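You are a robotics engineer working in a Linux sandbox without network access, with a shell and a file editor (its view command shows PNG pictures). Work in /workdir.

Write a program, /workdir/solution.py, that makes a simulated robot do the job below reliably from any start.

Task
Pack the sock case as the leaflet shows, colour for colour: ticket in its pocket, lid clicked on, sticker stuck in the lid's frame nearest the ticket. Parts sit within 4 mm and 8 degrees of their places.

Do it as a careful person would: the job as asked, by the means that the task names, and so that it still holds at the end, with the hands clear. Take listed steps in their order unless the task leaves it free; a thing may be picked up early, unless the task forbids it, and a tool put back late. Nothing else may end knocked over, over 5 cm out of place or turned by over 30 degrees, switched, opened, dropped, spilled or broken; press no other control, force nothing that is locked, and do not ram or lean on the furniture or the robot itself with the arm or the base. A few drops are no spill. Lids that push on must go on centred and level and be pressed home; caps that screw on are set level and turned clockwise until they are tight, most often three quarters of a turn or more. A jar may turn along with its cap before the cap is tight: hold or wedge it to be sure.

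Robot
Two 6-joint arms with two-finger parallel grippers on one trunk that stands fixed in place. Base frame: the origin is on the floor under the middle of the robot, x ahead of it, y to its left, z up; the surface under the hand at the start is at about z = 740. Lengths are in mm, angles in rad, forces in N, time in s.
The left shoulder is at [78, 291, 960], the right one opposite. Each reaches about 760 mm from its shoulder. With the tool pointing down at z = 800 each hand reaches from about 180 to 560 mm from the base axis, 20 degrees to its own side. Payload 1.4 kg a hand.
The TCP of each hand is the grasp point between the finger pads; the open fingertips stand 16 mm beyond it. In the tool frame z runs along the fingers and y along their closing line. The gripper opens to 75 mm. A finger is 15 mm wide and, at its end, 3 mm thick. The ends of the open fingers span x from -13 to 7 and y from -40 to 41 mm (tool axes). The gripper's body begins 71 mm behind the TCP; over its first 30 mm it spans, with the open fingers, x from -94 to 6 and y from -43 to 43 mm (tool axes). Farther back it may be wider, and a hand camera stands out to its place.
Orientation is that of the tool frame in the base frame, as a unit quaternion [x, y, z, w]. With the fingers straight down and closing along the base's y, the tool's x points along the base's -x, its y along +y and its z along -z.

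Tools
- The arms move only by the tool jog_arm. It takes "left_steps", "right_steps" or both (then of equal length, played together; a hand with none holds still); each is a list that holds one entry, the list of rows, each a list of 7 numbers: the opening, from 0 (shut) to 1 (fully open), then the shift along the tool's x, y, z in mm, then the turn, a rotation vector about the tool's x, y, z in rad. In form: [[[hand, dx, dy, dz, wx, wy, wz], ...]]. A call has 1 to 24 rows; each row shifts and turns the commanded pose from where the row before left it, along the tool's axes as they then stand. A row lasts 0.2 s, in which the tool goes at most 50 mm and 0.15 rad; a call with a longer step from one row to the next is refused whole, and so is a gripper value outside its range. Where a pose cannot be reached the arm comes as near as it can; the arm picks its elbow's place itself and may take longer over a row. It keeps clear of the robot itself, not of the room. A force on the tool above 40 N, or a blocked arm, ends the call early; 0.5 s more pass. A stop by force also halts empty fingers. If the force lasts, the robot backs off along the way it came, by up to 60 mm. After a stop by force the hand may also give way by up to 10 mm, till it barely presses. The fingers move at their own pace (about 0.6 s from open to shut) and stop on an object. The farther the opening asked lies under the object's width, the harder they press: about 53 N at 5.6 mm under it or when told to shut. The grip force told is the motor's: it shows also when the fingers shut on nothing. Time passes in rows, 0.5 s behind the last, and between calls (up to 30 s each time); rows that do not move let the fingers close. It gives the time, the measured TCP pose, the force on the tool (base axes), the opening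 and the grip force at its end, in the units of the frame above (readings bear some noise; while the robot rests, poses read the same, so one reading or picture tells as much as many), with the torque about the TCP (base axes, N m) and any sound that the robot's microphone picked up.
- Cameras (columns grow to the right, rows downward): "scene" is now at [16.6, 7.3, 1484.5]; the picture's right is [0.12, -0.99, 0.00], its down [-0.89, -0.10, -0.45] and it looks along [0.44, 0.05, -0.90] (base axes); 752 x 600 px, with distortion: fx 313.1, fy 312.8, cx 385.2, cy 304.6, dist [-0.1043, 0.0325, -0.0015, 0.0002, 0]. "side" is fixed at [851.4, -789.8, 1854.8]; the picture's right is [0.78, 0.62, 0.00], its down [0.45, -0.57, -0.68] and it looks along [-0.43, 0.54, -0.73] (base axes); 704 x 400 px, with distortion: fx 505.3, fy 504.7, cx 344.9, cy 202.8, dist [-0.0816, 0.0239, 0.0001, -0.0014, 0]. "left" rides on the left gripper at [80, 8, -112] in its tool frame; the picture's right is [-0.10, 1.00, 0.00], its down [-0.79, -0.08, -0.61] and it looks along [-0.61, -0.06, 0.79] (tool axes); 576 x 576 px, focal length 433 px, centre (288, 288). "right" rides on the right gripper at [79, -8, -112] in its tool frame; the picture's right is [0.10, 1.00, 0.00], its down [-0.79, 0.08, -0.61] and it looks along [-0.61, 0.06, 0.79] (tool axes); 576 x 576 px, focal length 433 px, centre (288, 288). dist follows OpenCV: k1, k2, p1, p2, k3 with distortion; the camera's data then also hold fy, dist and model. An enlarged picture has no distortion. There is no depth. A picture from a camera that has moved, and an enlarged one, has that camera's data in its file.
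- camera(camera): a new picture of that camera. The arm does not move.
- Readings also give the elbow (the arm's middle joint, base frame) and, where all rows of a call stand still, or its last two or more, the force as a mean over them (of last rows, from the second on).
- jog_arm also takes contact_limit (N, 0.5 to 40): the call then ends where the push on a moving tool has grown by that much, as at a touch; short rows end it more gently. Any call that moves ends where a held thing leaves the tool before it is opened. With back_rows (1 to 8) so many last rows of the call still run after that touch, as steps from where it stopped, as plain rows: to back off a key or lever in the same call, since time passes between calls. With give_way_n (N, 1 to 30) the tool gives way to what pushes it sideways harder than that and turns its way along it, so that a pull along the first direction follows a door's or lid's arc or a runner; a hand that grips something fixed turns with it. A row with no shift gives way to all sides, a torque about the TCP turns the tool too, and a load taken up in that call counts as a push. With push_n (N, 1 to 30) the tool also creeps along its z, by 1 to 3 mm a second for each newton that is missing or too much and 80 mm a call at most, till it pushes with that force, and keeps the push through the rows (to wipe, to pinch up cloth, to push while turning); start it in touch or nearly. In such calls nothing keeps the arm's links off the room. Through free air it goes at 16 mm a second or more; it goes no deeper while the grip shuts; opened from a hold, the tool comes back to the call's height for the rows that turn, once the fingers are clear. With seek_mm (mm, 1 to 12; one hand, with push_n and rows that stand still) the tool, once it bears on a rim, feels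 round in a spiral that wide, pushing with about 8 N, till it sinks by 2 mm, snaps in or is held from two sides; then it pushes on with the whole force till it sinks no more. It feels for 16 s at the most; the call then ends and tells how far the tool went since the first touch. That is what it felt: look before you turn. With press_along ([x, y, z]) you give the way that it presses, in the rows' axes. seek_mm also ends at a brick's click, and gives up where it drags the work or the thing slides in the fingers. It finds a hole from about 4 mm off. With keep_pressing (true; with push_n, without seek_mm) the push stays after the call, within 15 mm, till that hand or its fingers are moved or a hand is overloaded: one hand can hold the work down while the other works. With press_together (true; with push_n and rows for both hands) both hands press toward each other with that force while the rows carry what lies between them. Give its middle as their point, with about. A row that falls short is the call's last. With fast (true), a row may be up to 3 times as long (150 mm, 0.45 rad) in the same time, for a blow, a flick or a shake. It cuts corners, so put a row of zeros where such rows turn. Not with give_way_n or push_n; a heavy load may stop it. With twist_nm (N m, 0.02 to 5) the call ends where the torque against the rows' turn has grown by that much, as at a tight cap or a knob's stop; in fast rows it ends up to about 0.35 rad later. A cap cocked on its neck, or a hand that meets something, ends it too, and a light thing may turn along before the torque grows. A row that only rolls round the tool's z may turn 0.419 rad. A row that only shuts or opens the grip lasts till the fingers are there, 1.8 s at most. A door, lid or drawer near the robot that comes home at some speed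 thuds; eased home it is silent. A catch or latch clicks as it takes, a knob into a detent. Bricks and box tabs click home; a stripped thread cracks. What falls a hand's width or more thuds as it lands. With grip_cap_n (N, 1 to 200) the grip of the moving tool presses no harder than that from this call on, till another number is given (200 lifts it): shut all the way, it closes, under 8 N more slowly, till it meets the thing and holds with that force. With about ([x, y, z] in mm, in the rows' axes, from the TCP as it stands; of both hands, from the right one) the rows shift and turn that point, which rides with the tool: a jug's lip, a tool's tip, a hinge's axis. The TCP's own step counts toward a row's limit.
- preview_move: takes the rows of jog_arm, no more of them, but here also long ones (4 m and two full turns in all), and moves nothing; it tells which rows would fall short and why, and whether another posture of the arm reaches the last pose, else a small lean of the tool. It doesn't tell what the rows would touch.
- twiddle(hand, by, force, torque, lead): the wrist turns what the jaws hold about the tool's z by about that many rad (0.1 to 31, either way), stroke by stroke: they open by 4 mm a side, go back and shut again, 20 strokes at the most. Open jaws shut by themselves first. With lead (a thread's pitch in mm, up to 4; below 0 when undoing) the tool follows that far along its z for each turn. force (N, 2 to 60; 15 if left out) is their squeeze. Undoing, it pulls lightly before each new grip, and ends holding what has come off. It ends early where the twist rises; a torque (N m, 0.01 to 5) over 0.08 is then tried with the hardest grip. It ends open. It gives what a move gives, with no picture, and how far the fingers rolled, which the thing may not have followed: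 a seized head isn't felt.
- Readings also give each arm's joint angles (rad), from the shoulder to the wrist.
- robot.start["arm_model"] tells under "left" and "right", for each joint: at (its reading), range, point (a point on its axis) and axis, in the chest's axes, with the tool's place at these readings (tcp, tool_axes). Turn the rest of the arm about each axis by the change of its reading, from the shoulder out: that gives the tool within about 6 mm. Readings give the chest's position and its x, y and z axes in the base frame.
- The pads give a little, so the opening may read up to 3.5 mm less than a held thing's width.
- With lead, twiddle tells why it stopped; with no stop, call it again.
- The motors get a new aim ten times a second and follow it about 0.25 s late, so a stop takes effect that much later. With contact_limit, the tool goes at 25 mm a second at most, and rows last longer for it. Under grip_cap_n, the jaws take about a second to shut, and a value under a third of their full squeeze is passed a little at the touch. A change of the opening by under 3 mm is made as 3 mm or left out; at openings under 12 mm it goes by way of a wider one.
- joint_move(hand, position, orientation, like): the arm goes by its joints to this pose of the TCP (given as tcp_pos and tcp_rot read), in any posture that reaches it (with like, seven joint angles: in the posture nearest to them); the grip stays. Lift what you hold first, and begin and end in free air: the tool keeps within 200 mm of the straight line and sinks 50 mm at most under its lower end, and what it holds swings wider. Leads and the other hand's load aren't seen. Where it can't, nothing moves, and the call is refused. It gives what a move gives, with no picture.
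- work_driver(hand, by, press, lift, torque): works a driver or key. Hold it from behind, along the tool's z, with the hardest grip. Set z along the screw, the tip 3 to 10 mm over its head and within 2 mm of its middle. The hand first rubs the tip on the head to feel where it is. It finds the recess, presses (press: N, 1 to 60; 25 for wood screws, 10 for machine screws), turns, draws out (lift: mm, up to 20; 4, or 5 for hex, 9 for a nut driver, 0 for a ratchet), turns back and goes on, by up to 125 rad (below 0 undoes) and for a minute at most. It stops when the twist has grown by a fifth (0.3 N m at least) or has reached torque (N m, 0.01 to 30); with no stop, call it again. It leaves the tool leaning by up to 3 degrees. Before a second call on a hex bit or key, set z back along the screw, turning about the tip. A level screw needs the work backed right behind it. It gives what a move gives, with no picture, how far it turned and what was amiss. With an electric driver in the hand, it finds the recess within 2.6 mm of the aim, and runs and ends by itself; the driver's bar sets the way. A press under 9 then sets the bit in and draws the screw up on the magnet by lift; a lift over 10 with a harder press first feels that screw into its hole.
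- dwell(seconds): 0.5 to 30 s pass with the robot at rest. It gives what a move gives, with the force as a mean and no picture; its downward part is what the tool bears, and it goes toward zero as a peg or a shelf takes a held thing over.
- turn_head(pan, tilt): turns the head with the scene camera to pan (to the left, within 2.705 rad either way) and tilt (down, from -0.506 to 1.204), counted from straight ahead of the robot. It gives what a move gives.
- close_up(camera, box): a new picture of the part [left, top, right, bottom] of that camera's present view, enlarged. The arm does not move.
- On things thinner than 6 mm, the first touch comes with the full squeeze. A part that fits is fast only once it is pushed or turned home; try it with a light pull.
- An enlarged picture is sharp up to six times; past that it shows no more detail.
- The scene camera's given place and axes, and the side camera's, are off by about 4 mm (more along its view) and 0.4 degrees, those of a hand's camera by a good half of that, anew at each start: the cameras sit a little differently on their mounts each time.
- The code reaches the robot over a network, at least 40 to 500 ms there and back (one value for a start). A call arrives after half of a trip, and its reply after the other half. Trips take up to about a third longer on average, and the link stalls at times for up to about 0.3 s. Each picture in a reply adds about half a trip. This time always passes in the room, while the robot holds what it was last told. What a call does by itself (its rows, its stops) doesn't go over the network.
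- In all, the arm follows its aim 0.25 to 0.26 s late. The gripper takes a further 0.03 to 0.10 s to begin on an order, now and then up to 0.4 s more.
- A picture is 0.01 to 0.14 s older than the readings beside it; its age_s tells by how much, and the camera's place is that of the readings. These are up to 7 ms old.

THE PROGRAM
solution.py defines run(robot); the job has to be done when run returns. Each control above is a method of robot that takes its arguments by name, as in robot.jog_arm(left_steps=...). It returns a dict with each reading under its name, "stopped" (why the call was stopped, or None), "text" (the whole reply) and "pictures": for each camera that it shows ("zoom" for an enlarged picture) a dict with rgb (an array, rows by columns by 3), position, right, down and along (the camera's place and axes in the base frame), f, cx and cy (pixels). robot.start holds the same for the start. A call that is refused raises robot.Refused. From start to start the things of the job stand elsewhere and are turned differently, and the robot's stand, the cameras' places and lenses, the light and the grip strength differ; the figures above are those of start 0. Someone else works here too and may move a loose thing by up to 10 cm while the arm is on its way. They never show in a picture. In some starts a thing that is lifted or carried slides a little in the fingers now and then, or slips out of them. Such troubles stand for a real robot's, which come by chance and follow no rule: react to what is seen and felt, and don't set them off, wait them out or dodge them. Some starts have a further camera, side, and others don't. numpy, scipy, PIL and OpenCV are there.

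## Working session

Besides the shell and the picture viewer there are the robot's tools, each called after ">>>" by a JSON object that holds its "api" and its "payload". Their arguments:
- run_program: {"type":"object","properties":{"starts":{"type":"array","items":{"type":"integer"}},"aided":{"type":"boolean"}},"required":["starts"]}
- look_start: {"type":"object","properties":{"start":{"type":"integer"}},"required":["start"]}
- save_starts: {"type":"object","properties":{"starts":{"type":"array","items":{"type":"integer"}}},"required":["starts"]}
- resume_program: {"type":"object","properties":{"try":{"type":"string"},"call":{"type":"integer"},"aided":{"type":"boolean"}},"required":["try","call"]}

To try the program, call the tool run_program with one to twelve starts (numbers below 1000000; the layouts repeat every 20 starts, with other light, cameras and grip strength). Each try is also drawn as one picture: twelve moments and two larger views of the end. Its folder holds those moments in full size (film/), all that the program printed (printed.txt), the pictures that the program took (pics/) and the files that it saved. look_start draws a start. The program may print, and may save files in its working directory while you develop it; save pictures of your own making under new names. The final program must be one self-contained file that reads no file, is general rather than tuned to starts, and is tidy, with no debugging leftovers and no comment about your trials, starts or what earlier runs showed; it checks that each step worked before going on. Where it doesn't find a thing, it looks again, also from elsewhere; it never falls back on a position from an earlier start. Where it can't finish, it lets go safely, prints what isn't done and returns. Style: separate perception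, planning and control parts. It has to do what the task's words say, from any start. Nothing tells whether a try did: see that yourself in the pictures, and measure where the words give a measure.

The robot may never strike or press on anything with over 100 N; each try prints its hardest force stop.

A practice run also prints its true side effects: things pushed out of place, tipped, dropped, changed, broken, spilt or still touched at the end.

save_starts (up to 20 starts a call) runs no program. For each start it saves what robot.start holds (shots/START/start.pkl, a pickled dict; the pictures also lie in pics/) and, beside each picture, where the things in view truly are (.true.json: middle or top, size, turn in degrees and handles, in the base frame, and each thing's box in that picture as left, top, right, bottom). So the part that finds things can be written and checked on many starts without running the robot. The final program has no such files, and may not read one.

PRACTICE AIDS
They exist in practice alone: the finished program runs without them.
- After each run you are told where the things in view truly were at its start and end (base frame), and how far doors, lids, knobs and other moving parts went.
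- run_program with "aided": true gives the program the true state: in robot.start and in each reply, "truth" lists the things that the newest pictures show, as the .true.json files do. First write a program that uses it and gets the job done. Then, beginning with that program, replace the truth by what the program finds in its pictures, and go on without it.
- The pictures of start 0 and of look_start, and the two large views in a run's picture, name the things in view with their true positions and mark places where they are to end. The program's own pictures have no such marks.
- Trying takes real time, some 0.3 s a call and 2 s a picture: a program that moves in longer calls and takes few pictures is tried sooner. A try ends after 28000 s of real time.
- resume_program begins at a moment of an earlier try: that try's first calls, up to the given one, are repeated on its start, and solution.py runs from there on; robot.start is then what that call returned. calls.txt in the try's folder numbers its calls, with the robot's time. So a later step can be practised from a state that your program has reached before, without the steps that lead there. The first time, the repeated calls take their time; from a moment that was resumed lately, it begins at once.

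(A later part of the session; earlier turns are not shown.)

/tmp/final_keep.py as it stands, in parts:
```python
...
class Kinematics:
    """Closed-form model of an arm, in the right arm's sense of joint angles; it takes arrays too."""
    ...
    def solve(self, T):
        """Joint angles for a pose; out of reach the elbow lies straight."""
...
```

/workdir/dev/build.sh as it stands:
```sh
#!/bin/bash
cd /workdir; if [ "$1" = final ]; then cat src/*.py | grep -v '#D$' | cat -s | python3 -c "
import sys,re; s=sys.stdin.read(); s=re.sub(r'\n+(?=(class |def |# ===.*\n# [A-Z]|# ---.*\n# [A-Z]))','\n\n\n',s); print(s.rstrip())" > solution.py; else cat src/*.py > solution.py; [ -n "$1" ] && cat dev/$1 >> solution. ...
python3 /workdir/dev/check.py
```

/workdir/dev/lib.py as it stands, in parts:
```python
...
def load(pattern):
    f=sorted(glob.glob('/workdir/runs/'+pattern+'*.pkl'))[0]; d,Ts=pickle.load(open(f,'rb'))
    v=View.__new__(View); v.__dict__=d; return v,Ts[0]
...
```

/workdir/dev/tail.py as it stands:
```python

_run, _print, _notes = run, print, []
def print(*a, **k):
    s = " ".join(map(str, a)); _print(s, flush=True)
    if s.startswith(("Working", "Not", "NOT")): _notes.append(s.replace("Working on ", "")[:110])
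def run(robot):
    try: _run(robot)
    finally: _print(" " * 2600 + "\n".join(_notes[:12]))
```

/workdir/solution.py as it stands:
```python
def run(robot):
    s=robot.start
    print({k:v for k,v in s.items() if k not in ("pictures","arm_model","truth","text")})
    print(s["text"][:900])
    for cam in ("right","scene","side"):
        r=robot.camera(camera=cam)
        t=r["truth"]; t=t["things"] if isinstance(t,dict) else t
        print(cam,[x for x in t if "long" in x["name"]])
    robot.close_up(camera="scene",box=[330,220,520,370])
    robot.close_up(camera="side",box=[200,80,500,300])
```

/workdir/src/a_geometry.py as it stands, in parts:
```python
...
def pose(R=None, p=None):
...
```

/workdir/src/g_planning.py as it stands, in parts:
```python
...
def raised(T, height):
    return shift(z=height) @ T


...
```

```bash
cd /workdir; cat src/b_kinematics.py src/g_planning.py
```

```text
class Kinematics:
    """Closed-form model of an arm, in the right arm's sense of joint angles; it takes arrays too."""

    SHOULDER, UPPER, WRIST = 20.0, 264.2, 74.1
    FOREARM = np.array([-60.2, 0.0, 244.9])
    HAND = np.array([44.1, 0.0, 166.4])
    BEND = np.arctan2(-FOREARM[0], FOREARM[2])

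    def __init__(self, model):
        self.base = np.array([60.0, np.sign(model["point"][0][1]) * 300.0, 960.0])
        self.limits = np.array(model["range"])[[0, 1, 3, 4, 5, 6]] - np.c_[[0, 0, 0, 0, 1, 0]] * np.pi / 2
        if self.base[1] > 0:
            self.limits[[0, 4, 5]] = -self.limits[[0, 4, 5], ::-1]
        self.limits[2, 0] = self.BEND + 0.27

    def links(self, q):
        offsets = (self.base, X * self.SHOULDER, Z * self.UPPER, self.FOREARM, Z * self.WRIST, 0 * Z)
        planes = ((0, 1), (2, 0), (2, 0), (2, 0), (1, 2), (0, 1))
        T, frames = np.eye(4), []
        for offset, (i, j), angle in zip(offsets, planes, np.moveaxis(q, -1, 0)):
            step = np.tile(pose(p=offset), angle.shape + (1, 1))
            step[..., i, i] = step[..., j, j] = np.cos(angle)
            step[..., j, i], step[..., i, j] = np.sin(angle), -np.sin(angle)
            T = T @ step
            frames.append(T)
        return frames

    def forward(self, q):
        return self.links(q)[-1] @ pose(p=self.HAND)

    def jacobian(self, q, point=(0, 0, 0)):
        """Twist of the tool, about a point of the tool, for each joint."""
        frames = self.links(q)
        at = frames[-1] @ np.r_[self.HAND + point, 1]
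        axes = np.stack([T[..., :3, k] for T, k in zip(frames, (2, 1, 1, 1, 0, 2))], -1)
        levers = np.stack([at[..., :3] - T[..., :3, 3] for T in frames], -1)
        return np.concatenate([np.cross(axes, levers, axis=-2), axes], -2)

    def solve(self, T):
        """Joint angles for a pose; out of reach the elbow lies straight."""
        R = T[..., :3, :3]
        wrist = T[..., :3, 3] - R @ self.HAND - self.base
        swing = np.arctan2(wrist[..., 1], wrist[..., 0])
        c, s = np.cos(swing)[..., None], np.sin(swing)[..., None]
        outward, sideways = c * R[..., 0, :] + s * R[..., 1, :], c * R[..., 1, :] - s * R[..., 0, :]
        lean = np.arctan2(outward[..., 2], R[..., 2, 2]) % (2 * np.pi)
        r = np.hypot(wrist[..., 0], wrist[..., 1]) - self.SHOULDER - self.WRIST * np.sin(lean)
        h = wrist[..., 2] - self.WRIST * np.cos(lean)
        a, b = self.UPPER, np.linalg.norm(self.FOREARM)
        fold = np.arccos(np.clip((r * r + h * h - a * a - b * b) / (2 * a * b), -1, 1))
        shoulder = np.arctan2(r, h) - np.arctan2(b * np.sin(fold), a + b * np.cos(fold))
        elbow = fold + self.BEND
        return np.stack([swing, shoulder, elbow, lean - shoulder - elbow,
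                         np.arcsin(np.clip(-sideways[..., 2], -1, 1)),
                         np.arctan2(sideways[..., 0], sideways[..., 1])], -1)

    def readings(self, q):
        """Joint angles as the robot gives them."""
        q = q * ((-1, 1, 1, 1, -1, -1) if self.base[1] > 0 else 1)
        return [*q[:2].tolist(), 0.0, *(q[2:] + (0, 0, np.pi / 2, 0)).tolist()]

    def spare_reach(self, q):
        """How much farther the wrist can go from the shoulder."""
        length = self.UPPER + np.linalg.norm(self.FOREARM)
        return length * (np.cos((self.limits[2, 0] - self.BEND) / 2) - np.cos((q[..., 2] - self.BEND) / 2))

    def room(self, q):
        """The least distance of any joint from its limits."""
        return np.minimum(q - self.limits[:, 0], self.limits[:, 1] - q).min(-1)


# =============================================================================================
# Planning
# =============================================================================================


GRIPPER_BODY = np.vstack([
    lattice((-94, -69, -44, -19, 6), (-43, -21, 0, 21, 43), (-71, -101)),
    lattice((-76, -44, -12), (-32, 0, 32), (-130, -165, -200)),
    lattice((30, 60), (-25, 0, 25), (-112,)),
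    [(x, y, z) for x, z in ((97, -99), (111, -117), (77, -143)) for y in (-30, 0, 30)]])
FINGERTIP = np.array([-1.5, 0.0, 13.0])
CARD_GAP, RIM_GAP, HANDLE_GAP, STICKER_GAP, ROLL_GAPS = 16.0, 20.0, 34.0, 50.0, (68.0, 58.0)
DIVIDER_WIDTHS, PAPER_WIDTHS, HANDLE_WIDTHS, ROLL_WIDTHS = (0.45, 4), (-1, 4), (9, 20), (34, 53)
ROLL_GRIP = 12.0
NEAREST_CARD = 196.0  # nearer than this, the robot's body is in the hand's way
SLIDE = 38.0  # as far as a thing can be slid and still count as in its place


def finger_points(gap):
    upper = np.array([(7.3, 26, -52), (8, 36, -70), (-30, 18, -70), (-50, 0, -45)]) + Y * gap / 2
    return np.vstack([finger_corners(gap, 1), finger_corners(gap, -1), upper, upper * [1, -1, 1]])


class Obstacle:
    """A box on a pose, which a radius widens and rounds in plan; fingers may enter a hollow one."""

    def __init__(self, T, half, height, radius=0.0, hollow=False):
        self.T, self.half, self.height = T, np.array(half, float), height
        self.radius, self.hollow = radius, hollow

    def distance(self, points):
        local = apply(inverse(self.T), points)
        dx, dy = np.abs(local[..., 0]) - self.half[0], np.abs(local[..., 1]) - self.half[1]
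        plan = (np.hypot(np.maximum(dx, 0), np.maximum(dy, 0)) + np.minimum(np.maximum(dx, dy), 0)
                - self.radius)
        up = np.abs(local[..., 2] - self.height / 2) - self.height / 2
        return np.hypot(np.maximum(plan, 0), np.maximum(up, 0)) + np.minimum(np.maximum(plan, up), 0)


ROBOT_BODY = [Obstacle(shift(0, 0, 600), (164, 400), 262), Obstacle(shift(0, 0, 850), (60, 50), 700)] + [
    Obstacle(shift(60, y, 850), (0, 0), 160, 64) for y in (-300, 300)]
MAT_TOP = Obstacle(shift(0, 0, 0), (2000, 2000), MAT)


def clearance(poses, points, obstacles, enough=25.0):
    """For each hand pose, the least distance of these tool points from the obstacles."""
    least = np.full(len(poses), enough)
    placed = points @ np.swapaxes(poses[:, :3, :3], 1, 2) + poses[:, None, :3, 3]
    middle, size = placed.mean(1), np.linalg.norm(points - points.mean(0), axis=1).max()
    for obstacle in obstacles:
        near = obstacle.distance(middle) < size + enough
        least[near] = np.minimum(least[near], obstacle.distance(placed[near]).min(1, initial=enough))
    return least


def merit(arm, poses, gap, obstacles, lifts=(0,)):
    """How well an arm takes each hand pose and those straight over it: 1 is easy, 0 is just so."""
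    lifted = np.array([raised(poses, lift) for lift in lifts])
    flat, fingers = lifted.reshape(-1, 4, 4), finger_points(gap)
    merits = arm.rough_room(flat) / 0.25 - 1
    near = np.flatnonzero(merits > -1.4)
    q = arm.calibration.joints(flat[near])
    merits[near] = np.min([
        (arm.kinematics.room(q) - 0.04) / 0.25, (arm.kinematics.spare_reach(q) - 1) / 24,
        (clearance(arm.kinematics.forward(q), np.vstack([GRIPPER_BODY, fingers]), ROBOT_BODY) - 1) / 12,
        (clearance(flat[near], GRIPPER_BODY, obstacles + [MAT_TOP]) - 3) / 15,
        clearance(flat[near], fingers, [o for o in obstacles if not o.hollow]) / 9], 0)
    merits = np.minimum(merits, 1)
    for failed in arm.failures:
        alike = (flat[:, :3, :3] * failed[:3, :3]).sum((1, 2)) > 1 + 2 * np.cos(20 * DEG)
        merits[alike & (np.linalg.norm((flat - failed)[:, :2, 3], axis=1) < 30) & (merits > 0)] *= 0.3
    return merits.reshape(lifted.shape[:-2]).min(0)


def raised(T, height):
    return shift(z=height) @ T


class Move:
    """A way to take a thing from one place to another: the hand's poses at both ends."""

    def __init__(self, score, merit, arm, pick, place):
        self.score, self.merit, self.arm, self.pick, self.place = score, merit, arm, pick, place


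def plan_move(arms, picks, places, costs, gaps, lifts, obstacles):
    """The best move, where picks[g] and places[g] hold the hand's possible poses with grasp g."""
    moves, start = [], picks[0][0][:3, 3]
    for rank, arm in enumerate(sorted(arms, key=lambda arm: np.linalg.norm(arm.kinematics.base - start))):
        ends = []
        for poses, gap, lift in zip((picks, places), gaps, lifts):
            merits = merit(arm, np.asarray(poses), gap, obstacles, (0, lift))
            twist = np.abs(arm.kinematics.solve(np.asarray(poses))[..., 4:]).sum(-1)
            scores = np.where(merits > 0, merits - 0.12 * twist, merits - 9)
            ends.append((scores.max(1), scores.argmax(1), merits))
        (first, i, pick_merits), (second, j, place_merits) = ends
        scores = np.minimum(first, second) + 0.2 * (first + second) - costs - 0.7 * rank
        g = int(scores.argmax())
        moves.append(Move(scores[g], min(pick_merits[g, i[g]], place_merits[g, j[g]]), arm,
                          picks[g][i[g]], places[g][j[g]]))
    return max(moves, key=lambda move: move.score)


def plan_view(arm, target, yaw, distance, obstacles, lowest=880.0):
    """A hand pose, near the given yaw and distance, whose camera looks at the target."""
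    sight = np.array([-0.5, 0.0, 0.866])
    poses, costs = [], []
    for swing, pitch, farther in itertools.product((0, -15, 15, -30, 30, -50, 50), range(-20, 41, 5),
                                                   (0, -30, 40, 80, 130)):
        T = tool(yaw + swing * DEG, pitch * DEG)
        T[:3, 3] = target - T[:3, :3] @ (sight * (distance + farther) + arm.mount[:3, 3])
        poses.append(T)
        costs.append(abs(swing) / 60 + abs(pitch - 10) / 100 + abs(farther) / 200)
    poses = np.array(poses)
    merits = merit(arm, poses, arm.gap, obstacles)
    scores = np.where((merits > 0) & (poses[:, 2, 3] >= lowest), merits - costs, -np.inf)
    return poses[scores.argmax()] if np.isfinite(scores.max()) else None


def top_grasp(top, yaw, pitch, depth):
    """The hand over a point of a thing's top, its fingers' lowest corner that far under it."""
    T = tool(yaw, pitch) @ pose(p=-FINGERTIP)
    return pose(p=top - Z * (depth + apply(T, finger_corners(0, 1)[1:4])[:, 2].min())) @ T


def plan_ridge(arms, holds, depth, source, targets, gap, lifts, obstacles):
    """A move of a thing held across a ridge along its y; holds are (point of the top, end, cost).

    The hand's camera looks along the ridge toward that end.
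    """
    picks, places, costs = [], [], []
    for (top, end, cost), pitch in itertools.product(holds, range(-25, 51, 5)):
        grasp = top_grasp(np.array(top, float), -end * np.pi / 2, pitch * DEG, depth)
        picks.append([source @ grasp])
        places.append([target @ grasp for target in targets])
        costs.append(cost + abs(pitch - 8) / 100)
    return plan_move(arms, picks, places, np.array(costs), (gap, gap), lifts, obstacles)


def either_way(T):
    return [T, T @ turn(Z * np.pi)]


def plan_card(arms, card, source, targets, obstacles):
    """A card is held near the end that the camera looks at."""
    holds = [((0, end * (card.length / 2 - inset), card.height), end, abs(inset - card.insets[0]) / 100)
             for end in (1, -1) for inset in card.insets]
    return plan_ridge(arms, holds, card.depth, source, targets, CARD_GAP, (50, 60), obstacles)


def turned_like(T, other):
    """Of the lid's two poses in one place, the one that is the same way round as the other pose."""
    return T @ turn(Z * np.pi * (T[:3, 0] @ other[:3, 0] < 0))


def plan_lid(arms, source, target, obstacles, lean=0.0):
    """A hand that leans reaches farther; it holds higher up, and has to lift the lid's low edge clear."""
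    holds = [((0, along, LID_TOP + HANDLE_HEIGHT), end, abs(along) / 60)
             for end in (1, -1) for along in (0, -15, 15)]
    return plan_ridge(arms, holds, 15 - 16 * np.sin(lean), source @ tipping(source, lean), [target],
                      HANDLE_GAP, (40 + LID_HALF[0] * np.sin(lean), 45), obstacles)


def tipping(lid, lean):
    """How the fingers of a hand that leans toward the robot tip the lid about its handle."""
    pads = shift(z=LID_TOP + HANDLE_HEIGHT / 2)
    return pads @ turn(-Y * lean * np.sign(lid[0, 0])) @ inverse(pads)


def plan_case_slide(arms, case, goal, obstacles):
    """The case is slid by the rim of a side wall."""
    quarter = turn(Z * np.pi / 2)
    holds = [((side * (CASE_INNER[1] + CASE_OUTER[1]) / 2, along, CASE_RIM), end, abs(along) / 100)
             for side in (1, -1) for end in (1, -1) for along in (0, 30, 55)]
    return plan_ridge(arms, holds, 8, case @ quarter, [goal @ quarter], RIM_GAP, (30, 30), obstacles)


def plan_rack_slide(arms, rack, card, goal, obstacles):
    """The rack is slid by the middle of a divider that stands in it."""
    holds = [((0, 0, card.height), end, 0) for end in (1, -1)]
    return plan_ridge(arms, holds, 22, rack @ card.in_rack, [goal @ card.in_rack], CARD_GAP, (40, 40), obstacles)


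def plan_room(arms, case, lid, rack, block, obstacles):
    """Short slides, as (thing, start, goal), that bring the case's far side and the ticket within reach."""
    slides = []
    if plan_lid(arms, lid, turned_like(case @ shift(z=LID_SEAT), lid), obstacles).merit < 0.3:
        free = POCKET_FRONT - apply(inverse(case), block[:3, 3])[0] - BLOCK_HALF[0]
        nearer = np.clip(free - 10, 0, 28)
        slides.append(("case", case, case @ level(-nearer, -np.sqrt(SLIDE ** 2 - nearer ** 2), 0, -7 * DEG)))
    elif (rack @ TICKET.in_rack)[0, 3] < NEAREST_CARD:
        free = apply(inverse(rack), lid[:3, 3])[0] - LID_HALF[0] - RACK_HALF[0]
        if free < SLIDE + 6:
            slides.append(("lid", lid, shift(SLIDE + 9 - free) @ lid))
        slides.append(("rack", rack, shift(SLIDE) @ rack))
    return slides


def scooping(sticker, tilt, y, z, gap):
    """The hand, tilted from level, with its lower fingertip at y and z of the sticker's frame."""
    sideways = pose(np.array([-X, -Z, -Y]).T)
    return sticker @ shift(0, y, z) @ turn(X * tilt) @ sideways @ shift(0, -gap / 2, -16)


def hand_obstacles(T):
    """The body and the shut fingers of a hand at this pose."""
    return [Obstacle(T @ shift(8, 0, -200), (103, 45), 140), Obstacle(T @ shift(-20, 0, -70), (30, 18), 86)]


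def plan_press(arms, first, last, obstacles):
    """The shut fingertips go to two points and those between them, turned alike."""
    ways = list(itertools.product(range(0, 360, 15), range(0, 46, 5)))
    picks, places = ([[top_grasp(point, yaw * DEG, pitch * DEG, 0)] for yaw, pitch in ways]
                     for point in (first, last))
    return plan_move(arms, picks, places, np.array(ways)[:, 1] / 100, (0, 0), (40, 40), obstacles)


def plan_roll(arms, source, targets, obstacles):
    """A standing roll is held round its top, at one pitch from start to end."""
    pitches = np.arange(-30, 56, 5)
    grasps = np.array([[top_grasp(Z * ROLL_HALF, yaw * DEG, pitch * DEG, 20) for yaw in range(0, 360, 15)]
                       for pitch in pitches])
    places = np.concatenate([pose(p=target) @ grasps for target in targets], 1)
    return plan_move(arms, pose(p=source) @ grasps, places, np.abs(pitches - 5) / 100,
                     ROLL_GAPS, (60, 75), obstacles)


def plan_righting(arm, source, spots, obstacles):
    """Stands a lying roll on one of the spots; if the wrist can't, lays it there so that it then can.

    Returns the move and the roll's pose at its end. Fingers that come askew turn the roll square.
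    """
    ways = np.array(list(itertools.product((0, 180), np.r_[-55:50:5, 50:54], (8, -8, -19))))
    grasps = np.array([[turn(-Y * np.pi / 2)
                        @ top_grasp(X * along + Z * ROLL_RADIUS, (yaw + askew) * DEG, pitch * DEG, 33)
                        for askew in (0, -15, 15)] for yaw, pitch, along in ways])
    places = list(itertools.product(spots, np.arange(0, 360, 15) * DEG))
    standing = np.array([level(*spot, MAT + ROLL_HALF, yaw) for spot, yaw in places])
    laid = np.array([lying((*spot, MAT + ROLL_RADIUS), yaw) for spot, yaw in places])

    def merits(poses):
        twist = np.abs(arm.kinematics.solve(poses)[..., 4:]).sum(-1)
        return merit(arm, poses, arm.FULL_GAP, obstacles, (0, 48)) - 0.02 * twist

    picks, stands = merits(source @ grasps), merits(standing @ grasps[:, :1])
    askew = (picks - (0, 0.4, 0.4)).argmax(1)
    picks = np.take_along_axis(picks, askew[:, None], 1)
    targets, ends = standing, stands
    if np.minimum(picks, stands).max() < 0.3:
        lays = merits(laid @ grasps[:, :1])
        rightable = np.minimum(lays, stands.max(1, keepdims=True))[ways[:, 2] > 0].max(0)
        targets, ends = laid, np.minimum(lays, rightable)
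    scores = np.minimum(picks, ends) + 0.1 * (picks + ends) - (0.3 * (askew > 0) - ways[:, 2] / 100)[:, None]
    g, t = np.unravel_index(scores.argmax(), scores.shape)
    return Move(scores[g, t], min(picks[g, 0], ends[g, t]), arm, source @ grasps[g, askew[g]],
                targets[t] @ grasps[g, 0]), targets[t]


def roll_obstacle(T, hollow=False):
    return Obstacle(pose(p=T[:3, 3] - Z * ROLL_HALF), (0, 0), 2 * ROLL_HALF, ROLL_RADIUS, hollow)
```

```bash
cd /workdir; cat src/d_shapes.py; sed -n 95,270p src/c_view.py
```

```text
# ---------------------------------------------------------------------------------------------
# The things of the job. Each frame stands on the thing's underside, in its middle; the case's
# x points from the ticket pocket to the back wall, and a card's x is its normal.
# ---------------------------------------------------------------------------------------------

TABLE, MAT, MAT_EDGE = 740.0, 749.0, 108.0
CASE_INNER, CASE_OUTER, CASE_FLANGE = (86.05, 114.9), (88.8, 117.85), (95.15, 124.15)
CASE_FOOT, CASE_FLOOR, CASE_RIM, FLANGE_TOP, FLANGE_FOOT = 3.5, 4.0, 51.0, 40.2, 38.8
POCKET_FRONT, POCKET_HALF, POCKET_TOP = -110.95, 31.15, 29.0
SLOT_X, SLOT_HALF = (-107.7, -103.9), 27.3
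POCKET = shift(np.mean(SLOT_X), 0, CASE_FLOOR)


def side_edge(axis, sign, half, z, falling, trim=8.0, step=5.0):
    """The edge along one side of a level rectangle."""
    out, along = np.eye(3)[axis] * sign, np.eye(3)[1 - axis] * half[1 - axis]
    middle = out * half[axis] + Z * z
    return edge(middle - along, middle + along, out * falling, step, trim)


def silhouette(axis, sign, eye, candidates):
    """Of stacked rectangles (half sizes, height), the one that outlines this side."""
    return max(candidates, key=lambda c: (c[0][axis] - sign * eye[axis]) / max(eye[2] - c[1], 1))


def case_edges(eye):
    layers = [(CASE_OUTER, CASE_RIM), (CASE_FLANGE, FLANGE_TOP), (CASE_FLANGE, FLANGE_FOOT),
              (CASE_OUTER, CASE_FOOT)]
    edges = []
    for axis, sign in itertools.product((0, 1), (1, -1)):
        outline = side_edge(axis, sign, *silhouette(axis, sign, eye, layers), 1)
        if (axis, sign) == (0, -1):
            outline = outline[np.abs(outline[:, 1]) > POCKET_HALF + 8]
        edges += [outline, side_edge(axis, sign, CASE_INNER, CASE_RIM, -1, step=8.0)]
    if (eye[0] + CASE_FLANGE[0]) * (FLANGE_TOP - POCKET_TOP) < 6 * (eye[2] - FLANGE_TOP):
        for x, falling in zip(SLOT_X, (X, -X)):
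            edges.append(edge((x, -SLOT_HALF, POCKET_TOP), (x, SLOT_HALF, POCKET_TOP), falling, 5, 3))
        for y in (-POCKET_HALF, POCKET_HALF):
            edges.append(edge((-102, y, POCKET_TOP), (POCKET_FRONT, y, POCKET_TOP), Y * np.sign(y), 2, 1.5))
    if eye[0] > POCKET_FRONT:
        edges.append(edge((POCKET_FRONT, -POCKET_HALF, POCKET_TOP),
                          (POCKET_FRONT, POCKET_HALF, POCKET_TOP), -X, 5, 3))
    return np.vstack(edges)


CASE = Shape(case_edges, whiteness, 0.04)


def moved_edges(edges, T):
    R = T[:3, :3].T
    return np.hstack([apply(T, edges[:, :3]), edges[:, 3:6] @ R, edges[:, 6:9] @ R])


def box_outline(eye, low, high, step=4.0, trim=1.5):
    """The edges of a box that part a face seen from the eye from one that isn't."""
    bounds, edges = np.array([low, high], float), []
    for (a, b), i, j in itertools.product(((0, 1), (0, 2), (1, 2)), (0, 1), (0, 1)):
        seen_a, seen_b = ((eye[k] - bounds[n, k]) * (2 * n - 1) > 0 for k, n in ((a, i), (b, j)))
        if seen_a != seen_b:
            ends = bounds.copy()
            ends[:, a], ends[:, b] = bounds[i, a], bounds[j, b]
            out = np.eye(3)[a] * (2 * i - 1) + np.eye(3)[b] * (2 * j - 1)
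            edges.append(edge(*ends, out, step, min(trim, np.abs(ends[1] - ends[0]).max() / 4)))
    return np.vstack(edges)


class Card:
    """A divider or the ticket: its size, its slot in the rack and how it shows in pictures.

    tip is how much the card's tip counts in the hand's view; one before the white floor shows best.
    """

    def __init__(self, name, length, height, slot, insets, depth, racked, held, tip=5):
        self.name, self.length, self.height, self.slot = name, length, height, slot
        self.in_rack = shift(slot, 0, RACK_FLOOR)
        self.insets, self.depth = insets, depth
        self.low, self.high = np.array([-1, -length / 2, 0]), np.array([1, length / 2, height])
        self.racked = Shape(self.racked_edges, racked, 0.04)
        self.held = Shape(lambda eye: self.outline(eye, tip), held, 0.04)
        self.top = Shape(self.top_edges, held, 0.04)

    def outline(self, eye, weight):
        """The outline, in which the short edges across the card count that many times."""
        outline = box_outline(eye, self.low, self.high, 2.0)
        across = np.abs(outline[:, 3]) > 0.5
        return np.vstack([outline[~across]] + [outline[across]] * weight)

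    def top_edges(self, eye):
        outline = self.outline(eye, 5)
        return outline[outline[:, 2] > self.height - 15]

    def corners(self):
        return np.array(list(itertools.product(*zip(self.low, self.high))))

    def racked_edges(self, eye):
        outline = box_outline(eye, self.low, self.high, 3.0)
        clear = (np.abs(outline[:, 1]) > RACK_HALF[1] + 8) | (outline[:, 2] > RACK_TOP - RACK_FLOOR)
        top = [edge((x, self.low[1], self.height), (x, self.high[1], self.height), X * x, 7, 2)
               for x in (-1, 1)]
        ends = [edge((-0.3, y, self.height), (0.3, y, self.height), Y * y, 0.3) for y in (self.low[1], self.high[1])]
        return np.vstack([outline[clear & (outline[:, 2] < self.height)]] + top + ends)


RACK_HALF, RACK_TOP, RACK_FLOOR = (72.5, 60.0), 18.0, 4.0
LONG_DIVIDERS = [Card("long divider", 228.0, 42.0, x, (30, 42), 17, tan, warmth, 12) for x in (62.5, 37.5)]
SHORT_DIVIDERS = [Card("short divider", 169.0, 42.0, x, (28,), 17, tan, warmth) for x in (12.5, -12.5, -37.5)]
TICKET = Card("ticket", 52.0, 66.0, -62.5, (24,), 14, whiteness, whiteness)


def card_on_rim(view, T):
    """Whether something brown crosses the case's white rim, which runs along the x of this pose."""
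    points = apply(T, lattice(np.arange(-30, 30, 0.5), (-0.7, 0.7), (0,)))
    warm = view.sample(view.feature(warmth), points).reshape(-1, 2).min(1)
    print("   rim", round(float(warm.max() - np.percentile(warm, 10)), 2))  #D
    return warm.max() - np.percentile(warm, 10) > 0.13


def rack_shape(cards):
    """The rack with these dividers in it."""
    slots = [card.slot for card in cards]
    grooves = [edge((card.slot + x, -RACK_HALF[1], RACK_TOP), (card.slot + x, RACK_HALF[1], RACK_TOP),
                    -X * x, 8, 4) for card in LONG_DIVIDERS + SHORT_DIVIDERS for x in (-1.2, 1.2)]

    def edges(eye):
        parts = [moved_edges(card.racked_edges(apply(inverse(card.in_rack), eye)), card.in_rack)
                 for card in cards]
        base = np.vstack([box_outline(eye, (-RACK_HALF[0], -RACK_HALF[1], 0), (*RACK_HALF, RACK_TOP))] + grooves)
        clear = (base[:, 0] > max(slots, default=-np.inf) + 28) | (base[:, 0] < min(slots, default=0) - 28)
        return np.vstack(parts + [base[clear]])

    return Shape(edges, tan, 0.04)


LID_HALF, LID_TOP, LID_SEAT = (92.3, 121.3), 39.5, FLANGE_TOP
FRAME_X, FRAME_HALF, FRAME_LINE = 52.0, (27.2, 42.2), 0.8
HANDLE_HALF, HANDLE_HEIGHT = (6.0, 44.5), 19.5


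def lid_edges(eye):
    edges = []
    for x, axis, sign, falling in itertools.product((-FRAME_X, FRAME_X), (0, 1), (1, -1), (1, -1)):
        line = side_edge(axis, sign, np.add(FRAME_HALF, falling * FRAME_LINE), LID_TOP, falling, 4)
        edges.append(moved_edges(line, shift(x)))
    return np.vstack(edges)


def handle_edges(eye):
    return box_outline(eye, (-HANDLE_HALF[0], -HANDLE_HALF[1], LID_TOP),
                       (*HANDLE_HALF, LID_TOP + HANDLE_HEIGHT - 1), trim=3)


LID = Shape(lid_edges, blueness, 0.03)
HANDLE = Shape(handle_edges, blueness, 0.06)

STICKER_HALF, BLOCK_HALF, BLOCK_TOP = (22.0, 35.0), (28.8, 44.4), 50.0
STICKER_ON_BLOCK = shift(-17, 37.5, BLOCK_TOP + 0.5)
STICKER_EDGES = np.vstack([side_edge(axis, sign, STICKER_HALF, 0, 1, 2, 2.5)
                           for axis, sign in itertools.product((0, 1), (1, -1))])
STICKER = Shape(lambda eye: STICKER_EDGES, whiteness, 0.1)
STICKER_END = Shape(lambda eye: STICKER_EDGES[STICKER_EDGES[:, 1] < -10], paper, 0.12)
STUCK_STICKER = Shape(STICKER.edges, paper, 0.12)
BLOCK = Shape(lambda eye: box_outline(eye, (-BLOCK_HALF[0], -BLOCK_HALF[1], 0),
                                      (*BLOCK_HALF, BLOCK_TOP - 0.5), trim=4), warmth, 0.1)


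def finger_corners(gap, sign):
    """One finger's outline in the tool frame: the pad's far side, then the back from the tip."""
    corners = np.array([(-32.3, 0, -20), (-16.4, 0, 4), (-5.4, 0, 16), (5.8, 0, 16),
                        (5.8, 2.7, 16), (5.8, 7.2, -10), (6.7, 16.3, -35)])
    return (corners + Y * (gap / 2 + 0.75)) * [1, sign, 1]


def finger_shape(gap):
    edges = []
    for sign in (1, -1):
        corners = finger_corners(gap, sign)
        ways = (sign * Y, sign * Y, sign * Y, -Z, -sign * Y, -sign * Y)
        edges += [edge(a, b, way, 2.5, 0.8) for a, b, way in zip(corners, corners[1:], ways)]
    return Shape(lambda eye: np.vstack(edges), brightness, 0.08)


def cover_gripper(view, hand, gap):
    """Masks the fingers and the gripper's body in the picture of the hand at this pose."""
    for sign in (1, -1):
        corners = finger_corners(gap, sign)
        root = [(-70, sign * gap / 2, -70), (8, sign * (gap / 2 + 36), -70)]
        view.cover(apply(hand, np.vstack([corners[:-1], root[0], corners[-2] - 50 * Z])), 7)
        view.cover(apply(hand, np.vstack([corners[-2:], root])), 7)
    view.cover(apply(hand, [(x, y, z) for x, z in ((14, -66), (-60, -95)) for y in (-90, 90)]))


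    """Base points, pixels and pixel normals (toward the falling side) of edge samples."""
    points = apply(T, edges[:, :3])
    uv = view.project(points)
    tangent = view.project(points + edges[:, 3:6] @ T[:3, :3].T) - uv
    falling = view.project(points + edges[:, 6:9] @ T[:3, :3].T) - uv
    normal = np.c_[-tangent[:, 1], tangent[:, 0]]
    normal /= np.linalg.norm(normal, axis=1, keepdims=True) + 1e-9
    return points, uv, normal * np.where((normal * falling).sum(1) < 0, -1, 1)[:, None]


def edge_offsets(image, uv, normal, reach, contrast):
    """How far along each normal the nearest clear fall of the image lies (NaN for none)."""
    steps = np.arange(-reach - 2, reach + 2.5)
    across = uv[:, None] + steps[None, :, None] * normal[:, None]
    tangent = normal[:, None, ::-1] * [-1, 1]
    profile = sum(read_pixels(image, across + k * tangent) for k in (-2, 0, 2)) / 3
    fall = profile[:, :-2] - profile[:, 2:]
    middle, steps = fall[:, 1:-1], steps[2:-2]
    peak = (middle >= fall[:, :-2]) & (middle > fall[:, 2:]) & (middle > contrast)
    score = np.where(peak, np.sqrt(np.abs(middle)) * (1 - 0.6 * (steps / reach) ** 2), 0)
    best, row = score.argmax(1), np.arange(len(uv))
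    a, b, c = fall[row, best], fall[row, best + 1], fall[row, best + 2]
    offset = steps[best] + 0.5 * (a - c) / np.minimum(a - 2 * b + c, -1e-6)
    return np.where(score.max(1) > 0, offset, np.nan)


class Shape:
    """A thing's visible edges as a function of the eye's place in the thing's frame."""

    def __init__(self, edges, feature, contrast=0.05):
        self.edges, self.feature, self.contrast = edges, feature, contrast

    def seen_from(self, view, T):
        return self.edges(apply(inverse(T), view.eye))


class Fit:
    """A fitted pose and its twist covariance, with how many of the edges in view agree."""

    def __init__(self, T, cov, count, total, surprise):
        self.T, self.cov, self.count = T, cov, count
        self.share = count / max(total, 1)
        self.score = count - (total - count) / 2 - surprise


def refine(views, shape, T0, root, x=None, reaches=(8, 5, 3, 2, 2), noise=1.0):
    """Fits the pose displaced(T0, root @ x), x standard normal, to the edges in the views."""
    x = np.zeros(root.shape[1]) if x is None else x.copy()
    for reach in reaches:
        T = displaced(T0, root @ x)
        rows, offsets = [], []
        for view in views:
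            points, uv, normal = project_edges(view, shape.seen_from(view, T), T)
            shown = view.shows(uv)
            if not shown.any():
                continue
            points, uv, normal = points[shown], uv[shown], normal[shown]
            slope = np.stack([((view.project(points + 0.1 * axis) - uv) * normal).sum(1) * 10
                              for axis in np.eye(3)], 1)
            rows.append(np.hstack([slope, np.cross(points - T[:3, 3], slope)]) @ root)
            offsets.append(edge_offsets(view.feature(shape.feature), uv, normal, reach,
                                        shape.contrast))
        if not rows:
            return Fit(T, root @ root.T, 0, 0, np.inf)
        offsets = np.concatenate(offsets)
        found = np.isfinite(offsets)
        J, r = np.vstack(rows)[found], offsets[found]
        step = np.zeros_like(x)
        for scale in np.geomspace(reach, max(0.5, reach / 6), 6):
            weight = 1 / (1 + ((r - J @ step) / scale) ** 2) ** 2 / noise ** 2
            information = J.T @ (J * weight[:, None]) + np.eye(len(x))
            step = np.linalg.solve(information, J.T @ (weight * r) - x)
        x += step
    count = int((np.abs(r - J @ step) < 1).sum())
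    cov = root @ np.linalg.solve(information, root.T)
    return Fit(displaced(T0, root @ x), cov, count, len(offsets), x @ x)


def edge_distances(view, shape, bins=12):
    """For each direction of fall, every pixel's distance from an edge that falls that way."""
    key = (shape.feature, shape.contrast)
    if key not in view._maps:
        image = view.feature(shape.feature)
        dx, dy = (cv2.Sobel(image, cv2.CV_32F, *order) / 4 for order in ((1, 0), (0, 1)))
        gain = 200 / shape.contrast
        ridge = cv2.Canny(*(np.clip(d * gain, -3e4, 3e4).astype(np.int16) for d in (dx, dy)),
                          300, 500, L2gradient=True) > 0
        way = np.arctan2(-dy, -dx)
        view._maps[key] = np.stack([cv2.distanceTransform(
            (~(ridge & (np.cos(way - 2 * np.pi * k / bins) > np.cos(1.5 * np.pi / bins)))
             ).astype(np.uint8), cv2.DIST_L2, 3) for k in range(bins)])
    return view._maps[key]


def search(view, shape, T0, root, draws=6000, keep=4, first=14.0):
    """Annealed random search for the x (as in refine) whose edges lie nearest the picture's."""
    rng = np.random.default_rng(0)
    distances = edge_distances(view, shape)
    edges = shape.seen_from(view, T0)
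    edges = edges[np.linspace(0, len(edges) - 1, min(len(edges), 110)).astype(int)]
    points, uv, normal = project_edges(view, edges, T0)
    ways = edges[:, 3:6] @ T0[:3, :3].T
    tangent = view.project(points + ways) - uv
    ways *= np.sign(tangent[:, 0] * normal[:, 1] - tangent[:, 1] * normal[:, 0])[:, None]

    def cost(xs, limit):
        twists = xs @ root.T
        turns = Rotation.from_rotvec(twists[:, 3:]).as_matrix().transpose(0, 2, 1)
        moved = (points - T0[:3, 3]) @ turns + (T0[:3, 3] + twists[:, None, :3])
        at = view.project(moved)
        way = view.project(moved + ways @ turns) - at
        angle = np.arctan2(way[..., 0], -way[..., 1]) / (2 * np.pi) * len(distances)
        pixel = np.clip(at, 0, view.size - 1).astype(int)
        gap = distances[np.round(angle).astype(int) % len(distances), pixel[..., 1], pixel[..., 0]]
        miss = np.where(view.shows(at), np.minimum(gap / limit, 1), 0.6)
        return miss.mean(1) + 0.002 * (xs * xs).sum(1)

    xs = rng.normal(size=(draws, root.shape[1]))
    slope = np.stack([(view.project(apply(displaced(T0, 0.01 * column), edges[:, :3])) - uv)
                      .ravel() * 100 for column in root.T], 1) / np.sqrt(len(edges))
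    stiffness = slope.T @ slope
    for limit in np.geomspace(first, 3, 6):
        order = np.argsort(np.concatenate([cost(xs[k:k + 2000], limit) for k in range(0, len(xs), 2000)]))
        seeds = distinct(xs[order[:600]], stiffness, limit / 2, 40)
        cov = np.linalg.inv(stiffness / (limit / 3) ** 2 + 4 * np.eye(len(stiffness)))
        noise = rng.normal(size=(len(seeds), 50, len(cov))) @ np.linalg.cholesky(cov).T
        noise[:, 0] = 0
        xs = (seeds[:, None] + noise).reshape(-1, len(cov))
    return distinct(xs[np.argsort(cost(xs, 3))[:600]], stiffness, 4, keep)


def distinct(xs, metric, apart, count):
    """The first few of xs that lie more than apart from each other."""
    chosen = []
    while len(xs) and len(chosen) < count:
        chosen.append(xs[0])
        gap = xs - xs[0]
        xs = xs[((gap @ metric) * gap).sum(1) > apart ** 2]
    return np.array(chosen)


def locate(view, shape, T0, root, **options):
    """Searches for a shape round a pose and returns the best refined fit."""
    fits = [refine([view], shape, T0, root, x, reaches=(6, 4, 3, 2, 2))
            for x in search(view, shape, T0, root, **options)]
    return max(fits, key=lambda fit: fit.score)


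def locate_leaning(view, shape, T0):
    """Searches for a shape that may be tipped and off the ground, with its top about where T0 shows it."""
    top = apply(T0, Z * shape.seen_from(view, T0)[:, 2].max())
    root = combined(spread(6, 6, 0, 8, 7, 7), np.c_[np.r_[30 * unit(top - view.eye), 0, 0, 0]])
    return locate(view, shape, T0, carry(T0[:3, 3] - top) @ root, draws=20000, keep=6, first=18)


def spread(x=0.0, y=0.0, z=0.0, roll=0.0, pitch=0.0, yaw=0.0, axes=None):
    """Square root of a twist covariance, from deviations in mm and degrees along some axes."""
    sigma = np.array([x, y, z, roll * DEG, pitch * DEG, yaw * DEG])
    root = np.diag(sigma)[:, sigma > 0]
    return root if axes is None else np.kron(np.eye(2), axes[:3, :3]) @ root


def sighted(view, T, root, point, seen, noise=0.6):
    """A pose and the root of its covariance, once a point of it is known to lie on the ray to seen."""
    across = skew(unit(seen - view.eye)) / noise
    slope = across @ carry(point - T[:3, 3])[:3] @ root
    cov = np.linalg.inv(slope.T @ slope + np.eye(root.shape[1]))
    return displaced(T, root @ cov @ slope.T @ across @ (seen - point)), root @ np.linalg.cholesky(cov)


def combined(*roots):
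    """Square root of the sum of some covariances."""
    u, sigma, _ = np.linalg.svd(np.hstack(roots), full_matrices=False)
    return u * sigma
```

```bash
cd /workdir; dev/build.sh; cd dev; cat > /tmp/t.py <<'E'
import sys,pickle; sys.path.insert(0,'/workdir'); import solution as S, numpy as np
from scipy.spatial.transform import Rotation
st=pickle.load(open('/workdir/shots/18/start.pkl','rb'))
K=S.Kinematics(st['arm_model']['right'])
for p,q in (([555.9,-16,802.6],[-0.625,0.708,0.204,0.258]),([556.9,-17.1,805.6],[-0.623,0.708,0.206,0.261]),([548.2,-21.2,811.8],[-0.623,0.715,0.211,0.238])):
    T=S.pose(Rotation.from_quat(q).as_matrix(),p)
    print(K.solve(T).round(3),K.solve(S.raised(T,30)).round(3))
E
python3 /tmp/t.py; sed -n 1,200p ../src/o_run.py; cat ../src/f_calibration.py
```

```text
[ 0.42  1.07  0.97  0.68 -0.54 -0.91] [ 0.42  1.04  0.91  0.77 -0.54 -0.91]
[ 0.42  1.07  0.97  0.67 -0.54 -0.9 ] [ 0.42  1.03  0.92  0.77 -0.54 -0.9 ]
[ 0.42  1.06  0.94  0.76 -0.54 -0.91] [ 0.42  1.04  0.87  0.86 -0.54 -0.91]
def leaflet_steps(bench):
    """The steps in the leaflet's order; its rows of rolls run from the back, each from the left."""
    rows = (("teal", "white", "white", "teal"), ("red", "yellow", "red", "yellow"),
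            ("black", "black", "blue", "blue"))
    steps = [Preparation(bench)]
    steps += [DividerStep(bench, card, level(x, 0, CASE_FLOOR), 38)
              for card, x in zip(LONG_DIVIDERS, (29, -29))]
    steps += [DividerStep(bench, card, level(0, y, CASE_FLOOR, np.pi / 2), 27)
              for card, y in zip(SHORT_DIVIDERS, (58, 0, -58))]
    cells = [(colour, shift(x, y, CASE_FLOOR + ROLL_HALF))
             for x, row in zip((58, 0, -58), rows) for y, colour in zip((87, 29, -29, -87), row)]
    contents = [RollsStep(bench, cells), TicketStep(bench)]
    return steps + contents + [LidStep(bench, contents), StickerStep(bench)]


def perform(bench, step):
    """Takes, puts and looks till the step is seen to be done; after trouble it looks afresh."""
    load, troubles = None, 0
    setbacks = Trouble, bench.robot.Refused, ValueError, IndexError  # the last two: a fit without data
    for _ in range(4 if isinstance(step, RollsStep) else 10):
        bench.strictness = 1.0 if troubles < 2 else 0.65
        try:
            if load is not None and load.kept():
                bench.stand_back()
                bench.find_case()
            else:
                bench.open_hands()
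                bench.stand_back()
                load = step.take()
            if load is not None:
                step.put(load)
            bench.stand_back()
            if step.done():
                return True
        except setbacks as trouble:
            print(f"Working on {step.name}: {trouble}")
            troubles += 1
    try:
        if load is not None and load.kept():
            load.put_back()
        bench.open_hands()
        bench.stand_back()
    except setbacks as trouble:
        print(f"Clearing the hands: {trouble}")
    return False


def run(robot):
    bench = Bench(robot)
    steps = leaflet_steps(bench)
    import pickle; pickle.dump(robot.start, open("start.pkl", "wb"))  #D
    for index, step in enumerate(steps):
        label = index + 12 * (index > 6)  #D
        if ONLY and label not in ONLY: continue  #D
        print("==", label, step.name, max(a.time for a in bench.arms))  #D
        keep(bench, steps[6], label)  #D
        if not perform(bench, step):
            print("Not done:", "; ".join(step.name for step in steps[index:]))
            return
    print("The case is packed.")


ONLY = None  #D
def keep(bench, rolls, index):  #D
    import pickle  #D
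    skip = ("robot", "kinematics", "calibration", "trail")  #D
    arms = [({k: v for k, v in a.__dict__.items() if k not in skip}, {k: v for k, v in a.calibration.__dict__.items() if k not in skip}, a.trail.__dict__) for a in bench.arms]  #D
    state = {k: v for k, v in bench.__dict__.items() if k not in ("robot", "left", "right", "arms", "scene", "racked", "loose", "shown")}  #D
    state["rolls"] = [(s.released and (s.released[0].side, *s.released[1:]), s.sense, s.tolerance) for s in rolls.cells]  #D
    state["drift"], state["white"] = rolls.drift, bench.scene.white  #D
    pickle.dump((arms, state, bench.scene.correction, [c.slot for c in bench.racked], max(a.time for a in bench.arms)), open("state%02d.pkl" % index, "wb"))  #D
class Calibration:
    """Where a hand truly is at given joint readings, learnt from its camera's views of the case."""

    OFFSETS = np.array([1.0, 1.5, 1.5, 3.0, 3.0, 3.0]) * DEG
    SAG = np.array([0.6, 0.6, 0.6, 0.6]) * DEG
    STAND = np.array([5.0, 5.0, 3.0, 0.3 * DEG, 0.3 * DEG, 0.3 * DEG])
    MOUNT = np.array([0.4, 0.4, 0.4, 0.3 * DEG, 0.3 * DEG, 0.3 * DEG])
    SCATTER = np.array([0.6, 0.6, 0.6, 0.2 * DEG, 0.2 * DEG, 0.2 * DEG])
    SIGMA = np.r_[OFFSETS, SAG, STAND, MOUNT]

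    def __init__(self, kinematics):
        self.kinematics = kinematics
        self.x = np.zeros(len(self.SIGMA))
        self.root = np.eye(len(self.SIGMA))
        self.seen = []

    @property
    def offsets(self):
        return self.x[:6] * self.OFFSETS

    def hand(self, q, x=None):
        offsets, sag, stand, mount = np.split((self.x if x is None else x) * self.SIGMA, (6, 10, 16))
        levers = -self.kinematics.jacobian(q, (-44, 0, -100))[..., 2, :] / (1, 400, 300, 140, 70, 1)
        T = self.kinematics.forward(q + offsets + np.r_[0, sag, 0] * levers)
        base = pose(p=self.kinematics.base)
        return displaced(base, stand) @ inverse(base) @ T @ pose(rot(mount[3:]), mount[:3])

    def joints(self, T):
        """The joint readings at which the hand is truly at T."""
        aim = self.kinematics.solve(T)
        q = aim - self.offsets
        for _ in range(3):
            q = q + aim - self.kinematics.solve(self.hand(q))
        return q

    def doubt(self, q):
        """Square root of the covariance of the hand's twist."""
        T = self.hand(q)
        slope = np.stack([difference(T, self.hand(q, self.x + 0.01 * column)) * 100
                          for column in self.root.T], 1)
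        return np.linalg.cholesky(slope @ slope.T + np.diag(self.SCATTER ** 2))

    def learn(self, q, T, cov):
        self.seen.append((q, T, np.linalg.inv(np.linalg.cholesky(cov + np.diag(self.SCATTER ** 2)))))
        result = least_squares(lambda x: np.concatenate(
            [x] + [weight @ difference(T, self.hand(q, x)) for q, T, weight in self.seen]), self.x)
        self.x = result.x
        self.root = np.linalg.cholesky(np.linalg.inv(result.jac.T @ result.jac))


def corrected_eye(view, seen):
    """The pose that puts the scene camera's case level on the mat, and the correction for it."""
    ray = seen[:3, 3] - view.eye
    case = level(*(view.eye + ray * (MAT - view.eye[2]) / ray[2]), heading(seen))
    return case, case @ inverse(seen)
```

```bash
cd /workdir; for r in runs/04[0-3]*; do echo $r $(grep -a "pivot" $r/printed.txt | awk '{printf "%s/%s/%s ", $2,$3,$4}'); done | cut -c1-420; echo; grep -a -l "rim 0.[2-9]\|rim 0.1[4-9]" runs/0[34]*/printed.txt
```

```text
runs/040_start118 1.0/2/0.0 1.0/2/0.0 1.0/2/0.0 1.0/2/0.0 1.0/4/0.0 1.0/4/0.0 0.0/0/0.0 0.0/0/0.0 0.0/0/-0.0 0.0/0/0.0 0.0/0/-0.0 0.0/0/-0.0 1.0/3/0.0 0.0/0/-0.0 0.0/0/0.0 0.0/0/0.0 0.29/2/0.0 0.14/1/-0.0
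runs/040_start138 1.0/4/-0.0 1.0/4/0.0 1.0/7/0.0 1.0/7/0.0 0.0/0/0.0 0.0/0/0.0 0.0/0/0.0 0.0/0/-0.0 0.43/3/-0.0 0.43/3/0.0
runs/040_start60 1.0/11/-0.1 1.0/11/0.6 1.0/12/0.3 1.0/12/0.3 0.8/8/-0.2 0.4/4/0.5 0.8/8/0.1 1.0/10/0.4 0.0/0/-0.0 0.0/0/0.0 0.0/0/0.0 0.0/0/-0.0 0.14/1/0.0 0.0/0/-0.0 0.0/0/-0.0 0.0/0/0.0 0.0/0/-0.0 0.0/0/-0.0 0.0/0/-0.0 0.0/0/-0.0 0.0/0/-0.0 0.0/0/-0.0 0.14/1/0.0 0.14/1/-0.0 1.0/7/0.3 1.0/7/0.3 1.0/7/0.1 0.57/4/-0.3 0.43/3/0.1 0.0/0/0.0 0.0/0/0.0 1.0/7/0.4 0.29/2/-0.1 0.14/1/-0.0 1.0/7/0.5 1.0/7/0.2 0.86/6/0.1 0.43
runs/040_start65 1.0/9/-0.0 1.0/9/-0.0 1.0/12/0.2 0.83/10/0.1 0.67/8/-0.2 0.75/9/-0.4 1.0/9/-0.2 1.0/9/-0.2 0.62/5/-0.1 1.0/8/0.0 1.0/8/-0.0 0.75/6/0.1 1.0/9/-0.4 0.22/2/0.0
runs/040_start67 1.0/9/-0.3 1.0/9/-0.2 1.0/12/0.2 1.0/12/0.5 0.12/1/0.0 0.75/6/-0.0 1.0/8/-0.0 0.75/6/-0.3 1.0/9/0.1 0.78/7/-0.0
runs/040_start68 1.0/10/-0.7 1.0/10/-0.4 1.0/10/-0.6 1.0/10/-0.6 0.89/8/0.0 0.89/8/-0.2 1.0/9/-0.3 0.67/6/0.2 1.0/8/0.1 0.25/2/0.1
runs/040_start81 1.0/2/0.0 1.0/2/0.0 1.0/2/0.0 1.0/2/0.0 1.0/2/0.0 1.0/2/0.0 1.0/7/-0.1 1.0/7/-0.1 0.0/0/0.0 0.0/0/0.0 0.0/0/-0.0 0.0/0/0.0 0.12/1/0.0 0.25/2/0.0
runs/040_start98 1.0/6/0.0 1.0/6/0.1 1.0/9/-0.1 1.0/9/0.0 0.0/0/0.0 0.0/0/0.0 0.0/0/-0.0 0.0/0/-0.0 0.67/6/0.1 1.0/9/-0.0
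runs/041_start118
runs/041_start33
runs/041_start62
runs/041_start64
runs/041_start65
runs/041_start71
runs/041_start75
runs/041_start81
runs/042_start118
runs/042_start33
runs/042_start62
runs/042_start64
runs/042_start65
runs/042_start71
runs/042_start75
runs/042_start81
runs/043_start101 1.0/1/0.0 1.0/1/0.0 1.0/8/0.2 1.0/8/0.2 0.0/0/0.0 0.0/0/0.0 0.0/0/0.0 0.0/0/0.0 0.43/3/0.1 0.86/6/-0.0 0.86/6/0.1
runs/043_start103 1.0/10/-0.1 1.0/10/0.1 1.0/11/0.0 1.0/11/-0.1 1.0/11/-0.8 1.0/11/-0.5 0.7/7/-0.0 0.2/2/-0.0 1.0/8/0.0 0.0/0/0.1 0.11/1/0.0 0.44/4/-0.0
runs/043_start109 1.0/10/-0.5 1.0/10/-0.6 1.0/10/-0.8 1.0/10/-0.7 0.89/8/0.2 0.89/8/0.1 1.0/9/-0.1 0.78/7/-0.1 0.7/7/-0.1 0.8/8/0.2
runs/043_start111 1.0/10/0.6 1.0/10/0.4 1.0/10/-0.1 1.0/10/-0.2 0.0/0/0.0 0.0/0/0.0 0.38/3/-0.1 1.0/8/0.3 0.09/1/0.3 1.0/11/-0.9
runs/043_start113 1.0/3/0.1 1.0/3/0.1 1.0/5/0.0 1.0/5/0.1 1.0/7/0.1 1.0/7/0.1 0.0/0/0.0 0.0/0/0.0 0.0/0/0.0 0.0/0/0.0 0.0/0/0.0 0.29/2/0.0
runs/043_start116 1.0/11/0.2 1.0/11/0.4 0.92/11/0.7 0.75/9/0.3 0.75/6/-0.1 0.88/7/0.0 0.9/9/-0.0 1.0/10/-0.6 0.8/8/0.2 0.5/5/0.1
runs/043_start117 1.0/10/-0.2 1.0/10/-0.1 1.0/10/0.0 1.0/10/-0.0 1.0/10/-0.0 1.0/10/0.0 1.0/10/0.2 1.0/10/0.2 1.0/10/0.3 1.0/10/0.3 0.62/5/0.1 0.12/1/0.0 1.0/9/-0.1 0.67/6/-0.1 1.0/9/-0.1 0.78/7/-0.3
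runs/043_start119 1.0/11/0.0 1.0/11/0.3 1.0/10/-0.0 1.0/10/0.2 0.44/4/-0.1 0.89/8/-0.0 1.0/9/-0.1 0.78/7/-0.3 0.89/8/-0.0 0.8/8/-0.4

runs/038_start76/printed.txt
runs/039_start70/printed.txt
runs/040_start65/printed.txt
runs/043_start103/printed.txt
```

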